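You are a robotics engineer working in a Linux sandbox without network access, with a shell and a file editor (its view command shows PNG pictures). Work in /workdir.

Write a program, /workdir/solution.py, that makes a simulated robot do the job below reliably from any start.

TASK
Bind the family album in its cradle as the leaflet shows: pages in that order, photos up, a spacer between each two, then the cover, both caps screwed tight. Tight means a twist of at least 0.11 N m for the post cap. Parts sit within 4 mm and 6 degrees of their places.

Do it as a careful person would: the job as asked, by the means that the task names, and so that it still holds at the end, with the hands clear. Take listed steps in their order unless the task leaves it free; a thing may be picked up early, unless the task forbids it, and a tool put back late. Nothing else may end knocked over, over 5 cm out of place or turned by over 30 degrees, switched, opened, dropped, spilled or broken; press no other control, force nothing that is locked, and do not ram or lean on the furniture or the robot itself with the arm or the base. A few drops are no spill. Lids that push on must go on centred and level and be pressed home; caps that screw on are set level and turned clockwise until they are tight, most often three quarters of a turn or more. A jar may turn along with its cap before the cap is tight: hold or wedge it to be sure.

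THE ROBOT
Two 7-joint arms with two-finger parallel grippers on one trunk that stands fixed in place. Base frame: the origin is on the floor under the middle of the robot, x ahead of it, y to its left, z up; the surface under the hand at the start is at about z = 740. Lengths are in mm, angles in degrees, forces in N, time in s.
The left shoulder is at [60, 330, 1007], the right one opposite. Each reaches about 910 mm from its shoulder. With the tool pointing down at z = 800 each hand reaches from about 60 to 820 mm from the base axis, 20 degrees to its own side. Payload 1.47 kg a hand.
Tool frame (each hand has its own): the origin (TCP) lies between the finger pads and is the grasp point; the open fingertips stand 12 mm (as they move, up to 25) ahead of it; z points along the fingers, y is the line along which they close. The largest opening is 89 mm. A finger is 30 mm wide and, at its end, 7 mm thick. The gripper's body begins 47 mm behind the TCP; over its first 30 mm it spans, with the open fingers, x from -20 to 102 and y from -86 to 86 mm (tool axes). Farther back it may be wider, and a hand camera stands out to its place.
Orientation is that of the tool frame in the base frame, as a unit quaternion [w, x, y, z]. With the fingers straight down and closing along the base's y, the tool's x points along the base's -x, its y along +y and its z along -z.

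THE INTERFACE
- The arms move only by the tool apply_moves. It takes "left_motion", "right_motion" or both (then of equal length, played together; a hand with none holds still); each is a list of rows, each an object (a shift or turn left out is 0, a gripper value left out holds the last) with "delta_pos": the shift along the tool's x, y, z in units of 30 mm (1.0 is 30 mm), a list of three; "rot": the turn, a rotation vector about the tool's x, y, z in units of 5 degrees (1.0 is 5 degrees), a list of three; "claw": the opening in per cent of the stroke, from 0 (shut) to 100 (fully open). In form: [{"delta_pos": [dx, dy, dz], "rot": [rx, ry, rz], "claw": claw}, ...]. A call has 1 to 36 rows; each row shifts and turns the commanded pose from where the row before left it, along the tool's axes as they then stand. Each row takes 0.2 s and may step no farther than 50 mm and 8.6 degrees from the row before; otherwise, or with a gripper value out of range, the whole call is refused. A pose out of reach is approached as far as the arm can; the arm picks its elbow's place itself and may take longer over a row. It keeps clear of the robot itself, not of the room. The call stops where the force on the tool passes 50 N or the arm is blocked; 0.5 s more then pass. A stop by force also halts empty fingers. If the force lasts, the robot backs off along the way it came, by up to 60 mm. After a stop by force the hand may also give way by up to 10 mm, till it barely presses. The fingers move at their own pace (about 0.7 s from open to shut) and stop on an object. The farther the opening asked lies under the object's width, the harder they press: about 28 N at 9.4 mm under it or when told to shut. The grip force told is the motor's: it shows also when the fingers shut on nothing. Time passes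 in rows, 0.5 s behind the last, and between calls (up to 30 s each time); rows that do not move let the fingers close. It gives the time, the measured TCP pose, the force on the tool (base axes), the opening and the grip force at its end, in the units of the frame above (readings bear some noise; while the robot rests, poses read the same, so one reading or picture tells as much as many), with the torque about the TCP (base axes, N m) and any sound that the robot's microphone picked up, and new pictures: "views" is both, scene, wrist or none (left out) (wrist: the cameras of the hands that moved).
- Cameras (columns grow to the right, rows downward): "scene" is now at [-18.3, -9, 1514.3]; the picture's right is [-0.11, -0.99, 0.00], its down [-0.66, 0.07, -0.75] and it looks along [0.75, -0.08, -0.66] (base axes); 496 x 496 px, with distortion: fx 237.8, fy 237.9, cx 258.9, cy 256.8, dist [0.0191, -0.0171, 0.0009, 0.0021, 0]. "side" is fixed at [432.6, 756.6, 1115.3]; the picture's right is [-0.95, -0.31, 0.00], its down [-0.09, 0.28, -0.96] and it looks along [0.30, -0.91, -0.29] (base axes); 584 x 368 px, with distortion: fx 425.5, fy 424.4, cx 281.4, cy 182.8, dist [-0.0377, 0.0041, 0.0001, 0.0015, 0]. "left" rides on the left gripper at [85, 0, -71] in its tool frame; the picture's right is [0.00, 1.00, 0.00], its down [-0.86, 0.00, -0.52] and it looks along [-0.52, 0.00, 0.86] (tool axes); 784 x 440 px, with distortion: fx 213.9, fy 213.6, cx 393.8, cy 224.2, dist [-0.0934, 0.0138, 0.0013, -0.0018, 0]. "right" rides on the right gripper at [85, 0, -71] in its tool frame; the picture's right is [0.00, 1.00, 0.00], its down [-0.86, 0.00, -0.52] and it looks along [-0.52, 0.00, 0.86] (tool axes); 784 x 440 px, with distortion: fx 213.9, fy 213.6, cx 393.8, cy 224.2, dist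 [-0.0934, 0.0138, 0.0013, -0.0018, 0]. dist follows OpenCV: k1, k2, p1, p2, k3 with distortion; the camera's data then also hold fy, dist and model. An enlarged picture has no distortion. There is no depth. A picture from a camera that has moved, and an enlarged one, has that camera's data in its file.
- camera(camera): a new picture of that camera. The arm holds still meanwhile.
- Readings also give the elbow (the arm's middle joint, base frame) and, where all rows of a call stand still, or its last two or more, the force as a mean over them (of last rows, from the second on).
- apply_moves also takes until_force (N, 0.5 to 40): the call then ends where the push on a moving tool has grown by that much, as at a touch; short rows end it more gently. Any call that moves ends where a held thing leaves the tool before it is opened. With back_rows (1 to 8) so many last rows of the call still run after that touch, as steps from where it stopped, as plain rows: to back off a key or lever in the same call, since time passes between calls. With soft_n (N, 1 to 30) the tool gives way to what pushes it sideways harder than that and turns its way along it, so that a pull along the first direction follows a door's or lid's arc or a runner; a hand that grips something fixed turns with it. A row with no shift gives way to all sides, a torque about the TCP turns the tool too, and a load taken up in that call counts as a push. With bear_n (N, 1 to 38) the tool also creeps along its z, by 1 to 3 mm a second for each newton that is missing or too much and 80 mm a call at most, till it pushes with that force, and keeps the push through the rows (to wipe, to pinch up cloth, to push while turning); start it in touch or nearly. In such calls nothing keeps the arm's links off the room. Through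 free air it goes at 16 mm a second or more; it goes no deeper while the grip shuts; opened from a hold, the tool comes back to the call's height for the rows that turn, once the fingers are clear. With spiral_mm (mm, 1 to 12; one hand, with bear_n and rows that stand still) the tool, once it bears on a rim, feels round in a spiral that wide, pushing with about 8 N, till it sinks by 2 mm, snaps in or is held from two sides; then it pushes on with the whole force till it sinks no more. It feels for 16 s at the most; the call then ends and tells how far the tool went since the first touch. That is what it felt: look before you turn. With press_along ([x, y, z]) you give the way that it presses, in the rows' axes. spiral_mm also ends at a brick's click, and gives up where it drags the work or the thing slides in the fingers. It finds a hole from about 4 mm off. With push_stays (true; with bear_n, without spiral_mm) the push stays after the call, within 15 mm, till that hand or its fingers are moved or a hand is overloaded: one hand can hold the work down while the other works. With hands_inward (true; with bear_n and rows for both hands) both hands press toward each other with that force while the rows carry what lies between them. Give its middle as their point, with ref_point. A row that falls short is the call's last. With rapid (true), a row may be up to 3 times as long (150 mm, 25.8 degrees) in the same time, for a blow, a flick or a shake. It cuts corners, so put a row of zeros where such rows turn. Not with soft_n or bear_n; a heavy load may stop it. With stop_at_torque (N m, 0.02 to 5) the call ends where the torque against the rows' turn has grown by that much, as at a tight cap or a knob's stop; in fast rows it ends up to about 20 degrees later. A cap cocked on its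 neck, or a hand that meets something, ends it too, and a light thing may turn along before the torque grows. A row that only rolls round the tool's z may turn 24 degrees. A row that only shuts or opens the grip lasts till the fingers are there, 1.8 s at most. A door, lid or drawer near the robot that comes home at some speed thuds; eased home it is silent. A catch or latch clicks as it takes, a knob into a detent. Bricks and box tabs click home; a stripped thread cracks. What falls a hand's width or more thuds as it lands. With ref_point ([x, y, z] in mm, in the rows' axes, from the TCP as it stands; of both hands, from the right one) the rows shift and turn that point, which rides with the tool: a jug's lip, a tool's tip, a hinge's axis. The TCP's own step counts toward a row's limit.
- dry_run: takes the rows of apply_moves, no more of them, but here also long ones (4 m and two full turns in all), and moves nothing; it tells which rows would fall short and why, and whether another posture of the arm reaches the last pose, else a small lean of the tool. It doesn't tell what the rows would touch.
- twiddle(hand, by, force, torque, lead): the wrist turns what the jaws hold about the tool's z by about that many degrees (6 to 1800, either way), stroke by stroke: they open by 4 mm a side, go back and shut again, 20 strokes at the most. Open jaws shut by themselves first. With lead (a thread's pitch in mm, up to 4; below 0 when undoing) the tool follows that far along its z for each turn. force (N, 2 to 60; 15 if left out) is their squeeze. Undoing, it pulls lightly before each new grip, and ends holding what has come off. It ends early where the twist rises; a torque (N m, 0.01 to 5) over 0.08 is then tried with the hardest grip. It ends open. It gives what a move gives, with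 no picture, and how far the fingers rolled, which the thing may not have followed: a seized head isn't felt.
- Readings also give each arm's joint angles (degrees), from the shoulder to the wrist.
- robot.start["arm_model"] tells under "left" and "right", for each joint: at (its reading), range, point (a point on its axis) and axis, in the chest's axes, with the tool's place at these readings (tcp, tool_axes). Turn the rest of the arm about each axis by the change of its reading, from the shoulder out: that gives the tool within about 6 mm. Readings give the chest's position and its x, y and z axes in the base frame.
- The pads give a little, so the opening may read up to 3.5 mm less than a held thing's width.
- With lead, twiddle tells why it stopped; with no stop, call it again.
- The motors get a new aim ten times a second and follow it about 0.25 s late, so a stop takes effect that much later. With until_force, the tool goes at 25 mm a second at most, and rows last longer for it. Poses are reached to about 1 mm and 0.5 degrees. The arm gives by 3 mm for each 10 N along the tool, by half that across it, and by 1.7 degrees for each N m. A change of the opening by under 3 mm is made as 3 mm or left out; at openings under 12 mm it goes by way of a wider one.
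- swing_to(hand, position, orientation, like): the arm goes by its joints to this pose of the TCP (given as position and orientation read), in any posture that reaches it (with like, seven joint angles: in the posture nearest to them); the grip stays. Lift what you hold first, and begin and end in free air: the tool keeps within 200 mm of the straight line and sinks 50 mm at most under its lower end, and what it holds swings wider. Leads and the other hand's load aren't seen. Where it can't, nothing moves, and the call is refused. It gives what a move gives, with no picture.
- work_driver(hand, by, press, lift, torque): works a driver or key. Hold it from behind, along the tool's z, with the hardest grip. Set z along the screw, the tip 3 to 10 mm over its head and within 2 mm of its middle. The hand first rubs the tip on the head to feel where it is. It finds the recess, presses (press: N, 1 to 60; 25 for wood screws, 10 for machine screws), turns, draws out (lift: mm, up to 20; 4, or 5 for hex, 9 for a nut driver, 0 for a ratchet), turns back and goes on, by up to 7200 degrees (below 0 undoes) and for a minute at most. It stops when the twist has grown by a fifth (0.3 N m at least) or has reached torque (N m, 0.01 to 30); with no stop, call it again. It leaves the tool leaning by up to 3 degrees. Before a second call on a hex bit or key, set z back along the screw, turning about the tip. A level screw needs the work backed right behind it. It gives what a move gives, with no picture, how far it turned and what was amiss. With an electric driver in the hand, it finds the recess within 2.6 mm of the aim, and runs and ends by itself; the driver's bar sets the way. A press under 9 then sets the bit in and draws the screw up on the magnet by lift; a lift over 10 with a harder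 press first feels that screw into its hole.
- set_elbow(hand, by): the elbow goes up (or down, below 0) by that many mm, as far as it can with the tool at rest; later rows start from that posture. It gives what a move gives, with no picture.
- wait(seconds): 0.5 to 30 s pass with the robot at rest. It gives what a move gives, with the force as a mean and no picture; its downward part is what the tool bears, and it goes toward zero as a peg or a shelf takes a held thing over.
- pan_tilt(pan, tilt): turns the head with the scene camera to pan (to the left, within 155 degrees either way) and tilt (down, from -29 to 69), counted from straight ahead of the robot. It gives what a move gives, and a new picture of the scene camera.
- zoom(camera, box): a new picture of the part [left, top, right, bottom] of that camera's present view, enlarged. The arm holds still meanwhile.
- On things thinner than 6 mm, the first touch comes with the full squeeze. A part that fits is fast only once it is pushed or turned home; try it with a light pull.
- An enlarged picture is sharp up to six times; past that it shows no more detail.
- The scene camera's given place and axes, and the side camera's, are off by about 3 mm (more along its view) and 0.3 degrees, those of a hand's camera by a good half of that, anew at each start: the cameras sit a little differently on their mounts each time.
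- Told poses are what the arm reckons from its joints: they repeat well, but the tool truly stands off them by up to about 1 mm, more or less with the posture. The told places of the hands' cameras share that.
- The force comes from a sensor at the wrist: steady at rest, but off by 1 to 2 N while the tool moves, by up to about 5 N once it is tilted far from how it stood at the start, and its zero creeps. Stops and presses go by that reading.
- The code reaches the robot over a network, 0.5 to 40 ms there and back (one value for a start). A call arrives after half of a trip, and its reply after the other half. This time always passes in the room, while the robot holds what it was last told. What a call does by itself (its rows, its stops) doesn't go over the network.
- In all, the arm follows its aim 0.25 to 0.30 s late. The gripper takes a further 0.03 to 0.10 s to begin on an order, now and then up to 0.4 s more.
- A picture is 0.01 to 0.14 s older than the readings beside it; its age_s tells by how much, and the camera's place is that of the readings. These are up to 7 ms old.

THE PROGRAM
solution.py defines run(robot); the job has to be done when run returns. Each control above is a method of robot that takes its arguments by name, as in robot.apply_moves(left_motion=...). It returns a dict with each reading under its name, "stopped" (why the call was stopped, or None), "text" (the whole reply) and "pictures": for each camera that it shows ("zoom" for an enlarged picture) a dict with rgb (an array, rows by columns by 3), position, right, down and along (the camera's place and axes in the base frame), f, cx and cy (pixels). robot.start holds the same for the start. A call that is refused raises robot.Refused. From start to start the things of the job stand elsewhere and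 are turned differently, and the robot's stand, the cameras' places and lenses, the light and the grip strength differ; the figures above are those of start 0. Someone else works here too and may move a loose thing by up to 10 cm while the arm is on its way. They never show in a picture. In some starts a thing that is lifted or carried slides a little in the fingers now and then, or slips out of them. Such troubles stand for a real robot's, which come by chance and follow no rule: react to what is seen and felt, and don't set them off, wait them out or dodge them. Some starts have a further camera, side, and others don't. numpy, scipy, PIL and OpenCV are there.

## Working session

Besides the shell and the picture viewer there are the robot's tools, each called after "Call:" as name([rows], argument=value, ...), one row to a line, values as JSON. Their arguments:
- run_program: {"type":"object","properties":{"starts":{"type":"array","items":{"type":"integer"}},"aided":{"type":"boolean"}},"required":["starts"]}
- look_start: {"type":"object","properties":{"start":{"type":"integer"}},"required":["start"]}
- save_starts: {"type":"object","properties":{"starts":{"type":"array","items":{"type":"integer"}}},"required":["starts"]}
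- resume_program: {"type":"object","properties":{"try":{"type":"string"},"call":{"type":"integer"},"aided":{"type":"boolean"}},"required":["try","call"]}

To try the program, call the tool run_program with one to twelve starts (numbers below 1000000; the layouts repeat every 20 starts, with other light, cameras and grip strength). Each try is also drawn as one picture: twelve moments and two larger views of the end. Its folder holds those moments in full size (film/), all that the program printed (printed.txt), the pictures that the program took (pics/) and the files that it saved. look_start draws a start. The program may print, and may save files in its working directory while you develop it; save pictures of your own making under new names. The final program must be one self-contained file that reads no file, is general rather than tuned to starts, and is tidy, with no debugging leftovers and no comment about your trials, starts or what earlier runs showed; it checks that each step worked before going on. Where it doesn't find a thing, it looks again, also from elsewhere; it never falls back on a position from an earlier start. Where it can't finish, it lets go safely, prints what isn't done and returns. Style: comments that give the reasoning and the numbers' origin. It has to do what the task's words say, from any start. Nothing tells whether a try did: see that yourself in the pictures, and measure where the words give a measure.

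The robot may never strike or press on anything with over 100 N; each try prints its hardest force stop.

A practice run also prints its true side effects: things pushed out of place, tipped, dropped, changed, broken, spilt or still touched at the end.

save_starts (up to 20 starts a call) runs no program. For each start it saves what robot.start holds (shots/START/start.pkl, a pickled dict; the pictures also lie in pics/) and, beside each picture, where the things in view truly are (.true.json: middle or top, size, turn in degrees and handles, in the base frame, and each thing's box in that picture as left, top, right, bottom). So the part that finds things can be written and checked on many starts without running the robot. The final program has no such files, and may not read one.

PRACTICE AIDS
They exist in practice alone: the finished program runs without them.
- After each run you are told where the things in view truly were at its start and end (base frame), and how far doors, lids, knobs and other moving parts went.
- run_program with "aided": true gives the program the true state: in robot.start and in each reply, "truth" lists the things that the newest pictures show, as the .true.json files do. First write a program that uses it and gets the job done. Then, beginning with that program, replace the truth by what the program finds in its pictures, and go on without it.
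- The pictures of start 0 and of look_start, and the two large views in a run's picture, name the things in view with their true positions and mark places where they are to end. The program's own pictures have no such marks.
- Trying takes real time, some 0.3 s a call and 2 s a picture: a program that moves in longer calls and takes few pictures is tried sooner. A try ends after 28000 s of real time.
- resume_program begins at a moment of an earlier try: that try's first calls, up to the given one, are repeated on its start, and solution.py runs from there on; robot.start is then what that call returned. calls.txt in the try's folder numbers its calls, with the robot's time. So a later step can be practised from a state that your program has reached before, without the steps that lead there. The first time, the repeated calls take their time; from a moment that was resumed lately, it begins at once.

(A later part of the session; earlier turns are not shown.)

```bash
cd /workdir && cat src/f2_stray.py src/e_holds.py
```

```text
    # ------------------------------------------------------------ a sheet that has fallen

    def nearer_hand(self, point):
        return min(self.right, self.left, key=lambda hand: np.linalg.norm(point - hand.shoulder))

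    def views_round(self, spot, margin):
        """Pictures of a spot from the head, and from a hand on as many sides as it reaches."""
        hand = self.nearer_hand(spot)
        self.park(self.right)
        self.park(self.left)
        self.cell.turn_head(spot)
        space = [[*spot[:2], z] for z in (TABLE, RACK_TOP + 20)]
        views = [self.cell.look("scene", space, margin)]
        for bearing in hand.side * (np.arange(-80, 150, 40) + 9 * (self.again % 4)):
            # So the spot shows above the picture's middle, clear of the fingers.
            R = downward(bearing, 49)
            lookout = Pose([*spot[:2], TABLE + 410] - 200 * level(bearing) - R @ LENS, R)
            if hand.stretch(lookout) < FULL_STRETCH - 10 and lookout.backed(WRIST[0]).p[0] > 100:
                with suppress(Trouble):
                    hand.swing(lookout)
                    hand.grip(STROKE)
                    views.append(self.cell.look(hand.name, space, margin))
        self.park(hand)
        return views

    def see_stray(self, sheet):
        """Its pose.  A far find is looked at again from round about it."""
        tint = hued(sheet.colour)
        for _ in range(2):
            spot = sheet.lost_at
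            views = self.views_round(spot, 380)
            score, pose = hunt(views, tint, np.array([*spot[:2], TABLE + 80]), [300, 300, 80])
            DBG(len(views), score, pose, 'tilt', np.degrees(np.arccos(abs(pose.R[2, 2]))))
            if score < 0.16:
                raise Trouble("it has fallen and cannot be seen")
            sheet.lost_at = pose.p
            if np.linalg.norm((pose.p - spot)[:2]) < 90:
                break
        pose = right_way_round(views, tint, pose)
        DBG(pose, pose.R[:, 0], pose.R[:, 2])
        return pose

    def reach_for_stray(self, sheet):
        """One that still stands on its bound end is taken there.  Any other is slid to a clear
        bay at the table's edge, and turned till its free end juts out."""
        for _ in range(12):
            pose = self.see_stray(sheet)
            if pose.R[2, 0] > 0.64:
                return self.stand_up(sheet, pose)
            x, y, _ = pose.p
            self.table_edge = edge = self.table_edge or self.feel_edge(y)
            beside, askew = y - self.rack[1], -heading(-pose.R[:, 0])
            # Before the cradle; or, right of the rack, clear of the arm's own foot.
            bay = self.spine.p[1] - 95 if beside > 0 else min(self.rack[1] - 280, -590)
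            if x > self.rack[0] - 60 and abs(beside) < 150:
                self.drag(sheet, pose, x, self.rack[1] + np.copysign(190, beside))
            elif abs(y - bay) > 45:
                self.drag(sheet, pose, edge + 24, y if x > edge + 70 else bay)
            elif not edge + 18 < x < edge + 48:
                self.drag(sheet, pose, edge + 33, bay)
            elif abs(askew) > 15:
                self.spin(sheet, pose, askew)
            else:
                return self.scoop(pose)
        raise Trouble("it cannot be brought to the table's edge")

    def stand_up(self, sheet, pose):
        """It may lean on a neighbour.  The gap between them is wider lower down, so the fingers
        take it from the side, set it upright, and glide round it to the free end."""
        hand = self.right
        lean = np.degrees(np.arcsin(pose.R[2, 2]))
        tipped = [pose.turned(pose.R[:, 1], -share * lean, pose @ [-90, 0, 0]) for share in np.linspace(0, 1, 5)]
        # All of these stay on the margin.  One that leans little has room at its top.
        entries = [right_grip(-15, -53, 70), right_grip(15, -53, 50), right_grip(79, -25, 0)]
        entries = [entry for entry in entries[::1 if abs(lean) > 7 else -1]
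                   if max(hand.stretch(step @ entry) for step in tipped) < FULL_STRETCH - 5]
        if not entries:
            raise Trouble("it stands out of reach")
        entry = entries[max(self.again - 1, 0) % len(entries)]
        DBG(lean, len(entries), entry)
        before = (pose @ entry).backed(60)
        hand.swing(hand.within_reach(before.at_height(TABLE + 310)))
        hand.move(before, width=12)
        if hand.move(pose @ entry, until_force=4):
            raise Trouble("the fingers met something beside it")
        hand.grip(0)
        self.check_hold(hand, sheet.thickness, "it")
        hand.move(*[step.shifted(Z) @ entry for step in tipped], speed=40, spin=20)
        hand.grip(10)
        plan = plan_draw(hand, tipped[-1])
        if entry.p[1] < -50:
            hand.move(tipped[-1] @ right_grip(68, -50, 45), speed=80)
        hand.move(plan[1], speed=80)
        return plan

    def feel_edge(self, stray_y):
        """Where the table ends toward the robot, felt well beside the fallen sheet."""
        hand = self.right
        y = stray_y + (220 if stray_y < -300 else -220)
        above = pinch(np.array([self.spine.p[0] - 280, min(y, 0), TABLE + 40]), 90, 0)
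        hand.swing(above.at_height(TABLE + 310))
        for _ in range(4):
            hand.move(above, width=0)
            if not hand.move(above.shifted(-48 * Z), until_force=3):
                break
            hand.move(above)
            above = above.shifted(-40 * X)
        if not hand.move(hand.aim.shifted(120 * X), until_force=3):
            raise Trouble("the table's edge cannot be felt")
        edge = hand.pose.p[0] + 7   # a finger's thickness
        DBG(edge, self.spine.p[0] - edge)
        hand.move(hand.aim.shifted(-15 * X), above)
        return edge

    def slide(self, point, shift, turn_by=0, about=None):
        """Press the shut fingertips on a sheet and move them; they hold better than the table."""
        hand = self.nearer_hand(point + shift / 2)
        # The camera has to stay on the side away from the rack.
        tool = pinch(point, np.copysign(90, point[1] - self.rack[1]) - turn_by / 2, 0)
        hand.swing(hand.within_reach(tool.at_height(TABLE + 310)))
        hand.move(tool.shifted(30 * Z), width=0)
        if not hand.move(tool.shifted(-15 * Z), until_force=2.5):
            raise Trouble("it is not where it was seen")
        start = hand.aim
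        path = [start.turned(Z, share * turn_by, about).shifted(share * shift) for share in np.linspace(0, 1, 7)]
        hand.move(start, start, *path, speed=max(40, np.linalg.norm(shift) / 4.5), spin=30, bear_n=4)
        DBG(hand.pose, hand.read("ft_force"))
        hand.move(hand.aim.shifted(30 * Z), speed=80)

    def drag(self, sheet, pose, x, y):
        """Near its middle a propped sheet cannot tip; but the fingers have to be over the table,
        and the gripper, 60 mm thick to either side, off the sheets in the rack."""
        others = [rod for other in self.sheets[1:] for rod in rods(other.pose, 60, (90, -65, 90, 65))]
        point = max(pose @ [[a, b, 0] for a in spread(72, 8) for b in spread(48, 8)], key=lambda point: (
            min(point[0] - self.table_edge - 22, 0) + min(clearance(point, others) - 25, 0)
            - np.linalg.norm(point - pose.p) / 3))
        if clearance(point, others) < 0:
            raise Trouble("it lies among the other sheets, out of the fingers' reach")
        sheet.lost_at = np.array([x, y, pose.p[2]])
        self.slide(point, sheet.lost_at - pose.p)

    def spin(self, sheet, pose, turn_by):
        """A sheet does not follow a twist of the fingers, but it follows a corner led round its
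        middle, by four fifths.  The corner must move onto the table, or the middle drifts off it."""
        way = np.sign(turn_by)
        corners = [(way * heading(corner - pose.p), corner) for corner in pose @ (SHEET_CORNERS - 9 * np.sign(SHEET_CORNERS))]
        start, corner = min((pair for pair in corners if pair[0] > -95), key=lambda pair: pair[0])
        self.slide(corner, np.zeros(3), way * min(1.2 * abs(turn_by), 35 - start, 90), pose.p)

    def scoop(self, pose):
        """The hand is pitched down, so far that its wrist clears the trunk.  Its lower finger
        lifts the end that juts out, till the sheet lies between the fingers."""
        hand, grip, opening = self.right, top_grip(0), 42
        pitch = max(np.degrees(np.arccos(min((self.table_edge - 115) / (WRIST[0] + TIP), 1))), 35) + self.again
        flat = Pose([*pose.p[:2], TABLE + 2], axes(level(heading(pose.R[:, 0])), np.sign(pose.R[2, 2]) * Z))
        hinge, axis = flat @ [-90, 0, 0], np.cross(flat.R[:, 0], Z)
        raised = flat.turned(axis, pitch, hinge)
        hold = raised @ grip
        on_lower_finger = raised @ [90, 0, 0] - opening / 2 * np.cross(axis, raised.R[:, 0])
        # Half the opening makes up the last 7 degrees.
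        path = [hold.shifted(flat.turned(axis, angle, hinge) @ [90, 0, 0] - on_lower_finger)
                for angle in np.linspace(-1, pitch - 7, 8)]
        before = path[0].shifted(35 * flat.R[:, 0])
        hand.swing(before.shifted([100, 0, 280]))
        hand.move(before.shifted(60 * Z), before, width=opening)
        if hand.move(path[0], until_force=4):
            raise Trouble("the fingers met something beside it")
        hand.move(*path, speed=50)
        hanging = flat.turned(axis, 90, hinge) @ grip
        return grip, hold, hold.shifted(60 * Z), lifted(hanging.shifted(-30 * X), grip, CARRY_HEIGHT)


# ---------------------------------------------------------------- holds

LAY_TILT = 9   # free end up, so that the lower finger (12.5 thick) clears the stack

# The left hand holds a sheet by its near edge, on the bare part beside the small photo.
# Its tip lies deep enough for the sheet to balance on that finger and on its bound end.
SIDE_GRIP = Pose([45, -31, 0], turn(Z, -12) @ axes(-X, Y)).backed(TIP)
CARRY_HEIGHT = RACK_TOP + 35   # clears the other sheets even if this one slides a little
HANDOVER = Pose([520, -40, TABLE + 295], axes(Z, Y))   # upright between the arms, holes down


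def right_grip(x, y, slant):
    """The right hand's hold on a sheet: from the free end, or slanted toward the bare side."""
    return Pose([x, y, 0], turn(Z, -slant) @ axes(Y, -X)).backed(TIP)


def top_grip(slant):
    """The hold for carrying: 22 mm deep, beside the photos."""
    return right_grip(68 + slant ** 2 / 125, -25, slant)


def lifted(tool, grip, z, way=Z):
    """The tool pose moved till the held sheet's lowest corner is at this height."""
    lowest = (tool @ grip.inverse() @ SHEET_CORNERS)[:, 2].min()
    return tool.shifted((z - lowest) / way[2] * way)


def plan_draw(hand, sheet):
    """How to draw a sheet: the hold, and the tool's poses at the grip, out of the slot
    and over the rack.  The sheet is first stood nearly upright, so that it would fall
    back into its slot.  Where the arm is too short to lift it straight up, the hold
    slants, the sheet is tipped forward, and it turns in its plane as it rises."""
    lean = np.degrees(np.arcsin(sheet.R[2, 2]))
    plans = []
    for tip, slant in itertools.product((0, 1.5, 3, 4), (0, 12, -12, 25, -25)):
        grip = top_grip(slant)
        tipped = sheet.turned(sheet.R[:, 1], min(2 - tip - lean, 0), sheet @ [-90, 0, 0])
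        up, across, normal = tipped.R.T
        hold = tipped @ grip
        for lift, swing, shift in itertools.product(
                (45, 34), (0, 30, -30, 60, -60, 80, -80), (0, 50, -50, 100, -100)):
            free = hold.shifted(lift * up)   # the slots are 26 deep
            out = lifted(free.turned(normal, -swing).shifted(shift * across), grip, CARRY_HEIGHT, up)
            path = [free.toward(out, share) for share in np.linspace(0, 1, 7)]
            dips = any(lifted(pose, grip, TABLE + 7 + lift).p[2] > pose.p[2] for pose in path)
            if dips or abs(slant + swing) > 95:
                continue
            strain = max(hand.stretch(pose) for pose in path + [hold, HANDOVER @ grip]) - EASY_STRETCH + 8
            cost = (3 * max(strain, 0) + tip ** 2 + abs(slant) / 3 + abs(swing) / 8
                    + abs(shift) / 25 - lift / 2)
            plans.append((cost, grip, hold, free, out))
    return min(plans, key=lambda plan: plan[0])[1:]


def overhead(hand, point, height):
    """The tool pose from which its camera looks straight down on a point."""
    R = downward(hand.azimuth(point), 31)
    return Pose(point + height * Z - R @ LENS, R)


def pinch(point, camera_heading, lean, ahead=0):
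    """Fingers down with their lowest corner at the point's height, and the middle of
    their 32 mm wide ends `ahead` of it."""
    middle = point + ahead * level(camera_heading) + 15 * abs(np.sin(np.radians(lean))) * Z
    return Pose(middle, downward(camera_heading, lean)).backed(TIP)


def rods(pose, radius, *lines):
    """Obstacles for the fingers: level lines (x, y, x, y in a pose's frame), so thick."""
    return [(*(pose @ [[x0, y0, 0], [x1, y1, 0]])[:, :2], radius) for x0, y0, x1, y1 in lines]


def clearance(points, obstacles):
    """The least level distance from the points to the obstacles."""
    points, gaps = np.reshape(points, (-1, 3))[:, :2], [np.inf]
    for a, b, radius in obstacles:
        share = np.clip((points - a) @ (b - a) / ((b - a) @ (b - a) + 1e-6), 0, 1)
        gaps.append(np.linalg.norm(points - a - np.outer(share, b - a), axis=1).min() - radius)
    return min(gaps)


def room(tool, width, held, obstacles):
    """How far the fingers' ends (32 by 7) stay from obstacles as they shut on a part."""
    return clearance(tool @ [[x, side * y, TIP] for x in range(-16, 17, 4) for side in (-1, 1)
                             for y in np.linspace(held / 2, width / 2 + 7, 5)], obstacles)


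def upright(pose, z):
    return Pose([*pose.p[:2], z], turn(Z, heading(pose.R[:, 0])))


class Sheet:
    """A page or the cover."""

    def __init__(self, name, colour, thickness):
        self.name, self.colour, self.thickness = name, colour, thickness
        self.shades = [tinted(colour, 0.8, 0.27),
                       tinted([min(colour[0] + 0.4, 5.5), *(0.4 * colour[1:])], 0.5, 0.2)]
        self.pose = None      # in the rack
        self.lost_at = None   # about where it is, once it has slipped out of a hand

    def tint(self, image):
        """Its colour on the leaflet, or that colour washed out by strong light."""
        return np.maximum(*(shade(image) for shade in self.shades))
```

```bash
cd /workdir && cat src/g_small.py
```

```text
    # ------------------------------------------------------------ spacers and caps

    def support(self, point):
        """The height of what lies under a point: the album, the tray's floor or the table."""
        x, y, _ = self.spine.inverse() @ point
        if abs(x) < 70 and -168 < y < 20:
            return self.stack_top
        if np.abs((self.tray.inverse() @ point)[:2]).max() < 100:
            return TRAY_FLOOR
        return TABLE

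    def lookouts(self):
        """Where to look for a small part: the tray, then the table all round.  After
        trouble the album comes first, since nothing may be left lying on it."""
        album = self.spine.at_height(self.stack_top) @ [0, -50, 0]
        if self.again:
            yield album
        yield self.tray.p
        for view in itertools.islice(self.overviews(), 2):
            self.tray = self.see_tray(view) or self.tray
            yield self.tray.p
        for x, y in ((-130, 120), (-130, 330), (60, 420), (60, 140), (-130, -80)):
            yield np.array([album[0] + x, album[1] + y, TABLE])

    def find_parts(self, finder):
        """Look down with the left hand, spot by spot, till the finder sees parts."""
        hand = self.left
        if self.again:
            self.view_album()
        self.park(self.right)
        for spot in self.lookouts():
            lookout = overhead(hand, spot, 260)
            if hand.aim.R[2, 2] > -0.6:
                self.park(hand)
            hand.rise(lookout.p[2])
            hand.move(lookout, width=STROKE)
            view = self.cell.look("left", spot, 170)
            found = finder(view, spot)
            if found:
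                if np.linalg.norm((found[0].p - self.tray.p)[:2]) < 200:
                    tray = locate(view, TRAY, self.tray, 100, 30, 4, (4, 4, 0, 0, 0, 3), pale_wood)
                    self.tray = tray or self.tray
                return found
        raise Trouble("it cannot be found")

    def roomiest(self, grasps, width, held, others):
        """Of grasps in their order of liking, the first that keeps 3 mm off the tray's rim
        and rails and off other parts; after trouble, farther."""
        rim = [(-97, s, 97, s) for s in (-97, 97)] + [(s, -97, s, 97) for s in (-97, 97)]
        rails = [(x, -94, x, 94) for x in RAILS]
        obstacles = rods(self.tray, 3, *rim) + rods(self.tray, 4, *rails) + others
        return max(grasps, key=lambda grasp: min(room(grasp, width, held, obstacles), 3 + self.again))

    def pick(self, part, grasp, width, least_depth):
        """Take a small part with the left hand; tells how deep its fingers got."""
        hand = self.left
        hand.move(grasp.shifted(14 * Z), speed=80)
        if hand.move(grasp, until_force=4):
            hand.move(hand.aim.shifted(3 * Z), hand.aim.shifted(0.3 * Z))
        depth = part.p[2] - (hand.pose @ [[-15, 0, TIP], [15, 0, TIP]])[:, 2].min()
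        DBG(depth)
        if depth < least_depth:
            raise Trouble("the fingers met something beside it")
        hand.grip(0)
        self.check_hold(hand, width, "it")
        hand.load, hand.way_back = hand.pose.inverse() @ part, [hand.aim]
        hand.carry(hand.aim.shifted(25 * Z), speed=60)
        hand.rise(POST_TIP + 60)
        hand.way_back.append(hand.aim)
        self.check_hold(hand, width, "it")
        return depth

    def see_spacers(self, view, spot):
        """Grey bars; their holes tell them from the fingers and from shadows."""
        found = []
        for score, pose in scan(view, STRIP, Pose(spot + SPACER * Z), 170, 2.5, spread(90, 2.5), GREY, count=6):
            pose, share = refine(view, STRIP, pose, (3, 3, 6, 0, 0, 3), 5, GREY)
            DBG(score, share, pose, scan(view, HOLES, pose, 2, 0.7)[0][0])
            if score > 0.35 and share > 0.75 and scan(view, HOLES, pose, 2, 0.7)[0][0] > 0.56:
                found.append(Pose(pose.p, turn(Z, (heading(pose.R[:, 0]) + 90) % 180 - 90)))
        return found

    def take_spacer(self):
        hand = self.left
        strip, *others = self.find_parts(self.see_spacers)
        others = [rod for other in others for rod in rods(other, SPACER_WIDTH / 2, (-58, 0, 58, 0))]

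        def grasp(lean, shift=0):
            """Deep between the tray's rails, or else down to whatever it lies on."""
            point = strip @ [shift, 0, 0]
            point[2] = max(point[2] - SPACER - 7.5, self.support(point) + 0.3)
            return pinch(point, heading(strip.R[:, 0]), lean)

        lean = hand.least_lean(grasp, lambda lean: pinch(self.spine.p + 15 * Z, heading(self.spine.R[:, 0]), lean))
        hand.move(grasp(lean).shifted([-20, 0, 45]), width=36)
        view = self.cell.look("left", strip @ STRIP.rim, 20)
        strip = locate(view, HOLED_STRIP, strip, 12, 4, 1.5, (3, 3, 5, 0, 4, 3), GREY, least=0.35)
        if strip is None:
            raise Trouble("it has moved")
        on_rails = np.abs((strip @ PAIR)[:, 2] - RAIL_TOP - SPACER).max() < 2.5
        if on_rails:
            strip = upright(strip, RAIL_TOP + SPACER)
        grasps = [grasp(lean, shift) for shift in sorted(spread(24, 3), key=abs)]
        best = self.roomiest(grasps, 36, SPACER_WIDTH, others)
        if self.pick(strip, best, SPACER_WIDTH, 1.5) > 6:
            if on_rails:
                self.vacant = self.tray.inverse() @ strip
        elif self.vacant is not None:
            place = self.tray @ Pose([RAILS.mean(), self.vacant.p[1], SPACER]) @ hand.load.inverse()
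            hand.way_back = [place, place.shifted(12 * Z), place.at_height(hand.aim.p[2])]
            raise Trouble("it is held by the very tips, and goes back on the rails for a deeper grip")

    def see_held_spacer(self, reach):
        hand = self.left
        guess = hand.pose @ hand.load
        view = self.cell.look("left", guess @ STRIP.rim, 12)
        found = locate(view, HOLED_STRIP, guess, (reach, 2), 0, 1, (3, 1, 3, 0, 4, 1), GREY, guess.R, 0.3)
        if found is None:
            raise Trouble("it cannot be seen in the hand")
        hand.load = hand.pose.inverse() @ found

    def add_spacer(self):
        hand = self.left

        def place(z, x=0, y=0):
            return self.spine.at_height(z + SPACER) @ Pose([x, y, 0]) @ hand.load.inverse()

        if self.let_go:
            self.let_go = False   # if this second look fails too, it is taken up again
            hand.move(overhead(hand, self.spine.p, 200), width=STROKE)
        else:
            self.take_spacer()
            lookout = place(POST_TIP + 30, -60, 24)
            hand.carry(lookout)
            self.see_posts("left", 12)
            self.see_held_spacer(10)
            self.line_up(place, lambda: self.see_held_spacer(5))
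            # The fingertips stand up to 8 mm below it.
            hand.move(place(self.stack_top + 9), speed=15, until_force=3)
            if hand.pose.p[2] > place(POST_TIP - 2).p[2]:
                raise Trouble("it does not go over the posts")
            self.check_hold(hand, SPACER_WIDTH, "it")
            hand.load, self.let_go = None, True
            hand.grip(SPACER_WIDTH + 5)
            hand.move(hand.aim.shifted(30 * Z), speed=80)
            hand.move(lookout.shifted(-14 * Y), width=60)
        self.check_stack(hand, STRIP, SPACER, GREY)

    def see_caps(self, view, spot):
        found = []
        top = self.support(spot) + CAP_HEIGHT
        for score, pose in scan(view, CAP, Pose(spot).at_height(top), 170, 2.5, tint=BRASS, count=4, apart=17):
            pose, share = refine(view, CAP, pose, (3, 3, 0, 0, 0, 0), 4, BRASS)
            ray = pose.p - view.pose.p
            # On the cover it would lie higher, and so nearer to the camera.
            point = next(point for z in (self.stack_top, TRAY_FLOOR, TABLE)
                         for point in [view.pose.p + ray * (z + CAP_HEIGHT - view.pose.p[2]) / ray[2]]
                         if self.support(point) >= z)
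            DBG(score, share, point)
            bound = any(np.linalg.norm((self.spine @ PAIR[i] - point)[:2]) < 12 for i in self.capped)
            if score > 0.45 and share > 0.65 and not bound:
                found.append(Pose(point))
        return found

    def see_cap_face(self, guess, reach):
        view = self.cell.look("left", guess.p, reach + 16)
        cap = locate(view, CAP, guess, reach, 0, 1, (2, 2, 0, 0, 0, 0), BRASS)
        if cap is None:
            raise Trouble("it is not where it was")
        return refine(view, CAP_FACE, cap, (1, 1, 0, 0, 0, 0), 1, BRASS)[0]

    def turning_lean(self, post):
        facing = self.left.azimuth(post)
        return self.left.least_lean(*[lambda lean, way=way: pinch(post, facing + way, lean, 8) for way in (-45, 45)])

    def find_upright_cap(self):
        """A cap that stands bore down, and the other one as an obstacle.  From above, one
        that has fallen shows its bore or its oblong side; it is tipped on till it stands."""
        hand = self.left
        for _ in range(6):
            cap, *others = self.find_parts(self.see_caps)
            others = [rod for other in others for rod in rods(other, CAP_WIDTH / 2, (0, 0, 0, 0))]
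            hand.move(overhead(hand, cap.p, 200))
            view = self.cell.look("left", cap.p, 30)
            round_, face = scan(view, CAP, cap, 8, 0.7, tint=BRASS)[0]
            oblong, side = scan(view, CAP_SIDE, cap, 8, 1, spread(90, 5), BRASS)[0]
            bore = scan(view, BORE, face, 1, 0.5)[0][0]
            DBG(round_, oblong, bore, face, side)
            if max(round_, oblong) < 0.4:
                raise Trouble("it has moved")
            if oblong > round_:
                self.tumble(side, (0, 180, 90, -90), others, lying=True)
            elif bore > 0.45:
                self.tumble(Pose(face.p, self.tray.R), sorted(spread(90, 15), key=abs), others)
            else:
                return face, others
        raise Trouble("it does not come to stand bore down")

    def tumble(self, cap, ways, others, lying=False):
        """Take a cap, tip it forward by 75 degrees (its balance is at 61) and set it down on
        the tray's free floor.  One that lies wedged is taken by its faces and only moved there."""
        hand = self.left
        foot = cap.at_height(self.support(cap.p) + 0.5).p
        facing = hand.azimuth(foot)
        ways = [way for way in np.add(ways, heading(cap.R[:, 0])) if level(way) @ level(facing) > -0.5]

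        def grasp(way, ahead):
            lean = hand.least_lean(lambda lean: pinch(foot, way, lean, ahead), least=-10)
            return pinch(foot, way, lean, ahead)

        best = self.roomiest([grasp(way, ahead) for way in ways for ahead in (6, 12, 0, -12)],
                             32, CAP_HEIGHT if lying else CAP_WIDTH, others)
        hand.move(best.shifted(50 * Z), width=32)
        by_faces = lying and abs(best.R[:, 1] @ cap.R[:, 0]) > 0.7
        self.pick(cap, best, CAP_HEIGHT if by_faces else CAP_WIDTH, 6)
        middle = best.inverse() @ (foot + ((CAP_WIDTH if lying else CAP_HEIGHT) / 2 - 0.5) * Z)
        spots = self.tray.at_height(TRAY_FLOOR + 11.5) @ [[-52, y, 0] for y in (0, 45, -45)]
        spot = max(spots, key=lambda spot: min([60] + [np.linalg.norm(spot[:2] - rod[0]) for rod in others]))
        along = heading(self.tray.R[:, 0])
        tipped = downward(along + 90) if by_faces else downward(along, 65)
        place = Pose(spot - tipped @ middle, tipped)
        hand.carry(place.shifted(80 * Z), place.shifted(25 * Z))
        hand.move(place, until_force=3)
        hand.load = None
        hand.grip(hand.width + 8)
        hand.move(hand.aim.shifted(45 * Z), pinch(spot + 130 * Z, along, 10), speed=120)
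        self.park(hand)

    def take_cap(self, post):
        """The cap sits 8 mm behind the fingers' middle, where there is room for that."""
        hand = self.left
        cap, others = self.find_upright_cap()
        along = hand.azimuth(cap.p) if self.support(cap.p) != TRAY_FLOOR else heading(self.tray.R[:, 0])

        def grasp(lean, way=0, ahead=8):
            return pinch(cap.p - (CAP_HEIGHT - 3) * Z, along + way, lean, ahead)

        def best():
            return self.roomiest([grasp(lean, way, ahead) for way in sorted(spread(90, 15), key=abs)
                                  for ahead in (8, 11, 0, -8, -11)], 32, CAP_WIDTH, others)

        lean = max(self.turning_lean(post), hand.least_lean(grasp))
        hand.move(best().shifted(40 * Z - 10 * level(along)), width=32)
        cap = self.see_cap_face(cap, 8)
        grasp = best()
        self.pick(Pose(cap.p, turn(Z, heading(grasp.R[:, 0]))), grasp, CAP_WIDTH, 5)

    def see_held_cap(self):
        """It can only slide down between the pads, which its bearing from the camera shows."""
        hand = self.left
        guess = hand.pose @ hand.load
        found = locate(self.cell.look("left", guess.p, 22), CAP_FACE, guess, (6, 1.5), 0, 0.7,
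                       (0, 1, 2, 0, 0, 0), None, guess.R[:, ::-1], 0.4)
        if found is None or (hand.pose.inverse() @ found.p)[2] > TIP - 1:
            raise Trouble("it has slid in the fingers")
        hand.load = hand.pose.inverse() @ found

    def set_cap(self, index):
        """The cap's bore takes the post from about 1 mm off and then sinks by 2.5 to 4.5 mm.
        A first touch beside the bore tells the tip's height; then feel for the bore."""
        hand = self.left
        facing = turn(Z, hand.azimuth(self.spine @ PAIR[index]))

        def place(z, off):
            post = Pose(self.spine @ PAIR[index] + facing @ off, facing)
            return post.at_height(z + CAP_HEIGHT) @ hand.load.inverse()

        def touch(off):
            """Where the cap's top comes to rest."""
            hand.move(hand.aim.at_height(place(POST_TIP + 4, off).p[2]), place(POST_TIP + 3, off), speed=60)
            hand.move(place(POST_TIP - 7, off), speed=10, until_force=2.5)
            self.see_held_cap()
            return (hand.pose @ hand.load).p

        hand.carry(place(POST_TIP + 25, -50 * X))
        self.see_posts("left", 8, PAIR[index:index + 1])
        self.see_held_cap()
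        hand.move(place(POST_TIP + 12, 5.5 * Y))
        on_tip = touch(5.5 * Y)[2]   # off toward a pad, where the push cannot tilt it
        high = on_tip - POST_TIP - CAP_HEIGHT
        DBG(high)
        if abs(high) > 3:
            self.riding = np.sign(PAIR[index, 0]) * (high > 0)
            raise Trouble(f"its post was felt {high:+.0f} mm off the right height")
        rings = [radius * level(way) for radius in (1.3, 2.4) for way in (180, 0, 120, 300, 60, 240)]
        for off in [0 * X] + rings:
            cap = touch(off - 0.6 * X)   # the view from beyond the post errs about so much
            DBG(off, on_tip - cap[2], cap - self.spine @ PAIR[index])
            if 1.5 < on_tip - cap[2] < 6:
                hand.load, self.let_go = None, True
                return cap
        raise Trouble("it does not go on its post")

    def add_cap(self, index):
        hand = self.left
        post = self.spine @ PAIR[index]
        if self.let_go:
            self.let_go = False   # unless it is still there, it has to be fetched again
            self.view_album()
            self.park(self.right)
            top = (self.spine @ Pose(PAIR[index])).at_height(SHOULDER + CAP_HEIGHT + 1.5)
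            hand.move(overhead(hand, top.p, 200), width=CAP_WIDTH + 8)
            axis, self.let_go = self.see_cap_face(top, 5).p, True
            hand.move(pinch(axis + 10 * Z, hand.azimuth(post), self.turning_lean(post), 8))
        else:
            if self.riding:
                side, self.riding = self.riding, 0
                self.push_off_fence(side)
            self.take_cap(post)
            axis = self.set_cap(index)
        self.tighten(axis)
        self.capped.append(index)
        hand.move(hand.aim.shifted(40 * Z), speed=80)

    def tighten(self, axis):
        """Turn clockwise, stroke by stroke, till the twist passes 0.125 N m twice running."""
        hand = self.left
        facing, lean = hand.azimuth(axis), self.turning_lean(Pose(axis).at_height(POST_TIP).p)
        axis = Pose(axis).at_height(self.stack_top + 3.5).p

        def stroke(start, end):
            ways = np.linspace(start, end, int(abs(end - start) / 8) + 2)
            return [pinch(axis, facing + way, lean, 8) for way in ways]

        def way():
            return (heading(hand.aim.R[:, 0]) - facing + 180) % 360 - 180

        half = 60 if max(hand.stretch(pose) for pose in stroke(60, -60)) < EASY_STRETCH + 5 else 45
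        stopped = False
        for _ in range(30):   # the thread takes a good four turns
            hand.grip(CAP_WIDTH + 8)
            hand.move(*stroke(way(), half), spin=43)
            hand.grip(0)
            self.check_hold(hand, CAP_WIDTH, "it")
            before, stopped = stopped, hand.move(*stroke(half, -half)[1:], spin=43, stop_at_torque=0.125)
            DBG(_, stopped, way(), hand.read("ft_force"))
            if before and stopped and way() > half - 35:
                # The pads slide at 0.14 to 0.2 N m, so a last short pull cannot overdo it.
                hand.move(*stroke(way(), way() - 25)[1:], spin=43)
                hand.grip(CAP_WIDTH + 8)
                return
        raise Trouble("it does not get tight")


def run(robot):
    job = Job(robot)
    steps = [("reading the leaflet and finding the album", job.get_ready), ("page 1", job.add_sheet)]
    for page in (2, 3, 4):
        steps += [(f"spacer {page - 1}", job.add_spacer), (f"page {page}", job.add_sheet)]
    # The far cap comes first: the hand reaches over the near post to turn it.
    steps += [("the cover", job.add_sheet), ("squaring the album in its cradle", job.square_up),
              ("the far cap", lambda: job.add_cap(1)), ("the near cap", lambda: job.add_cap(0)),
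              ("the last check of the album's place", job.square_up)]
    while steps and job.attempt(*steps[0]):
        steps.pop(0)
    job.clear()
    print("Not done: " + "; ".join(name for name, _ in steps) if steps else "The album is bound.")
```

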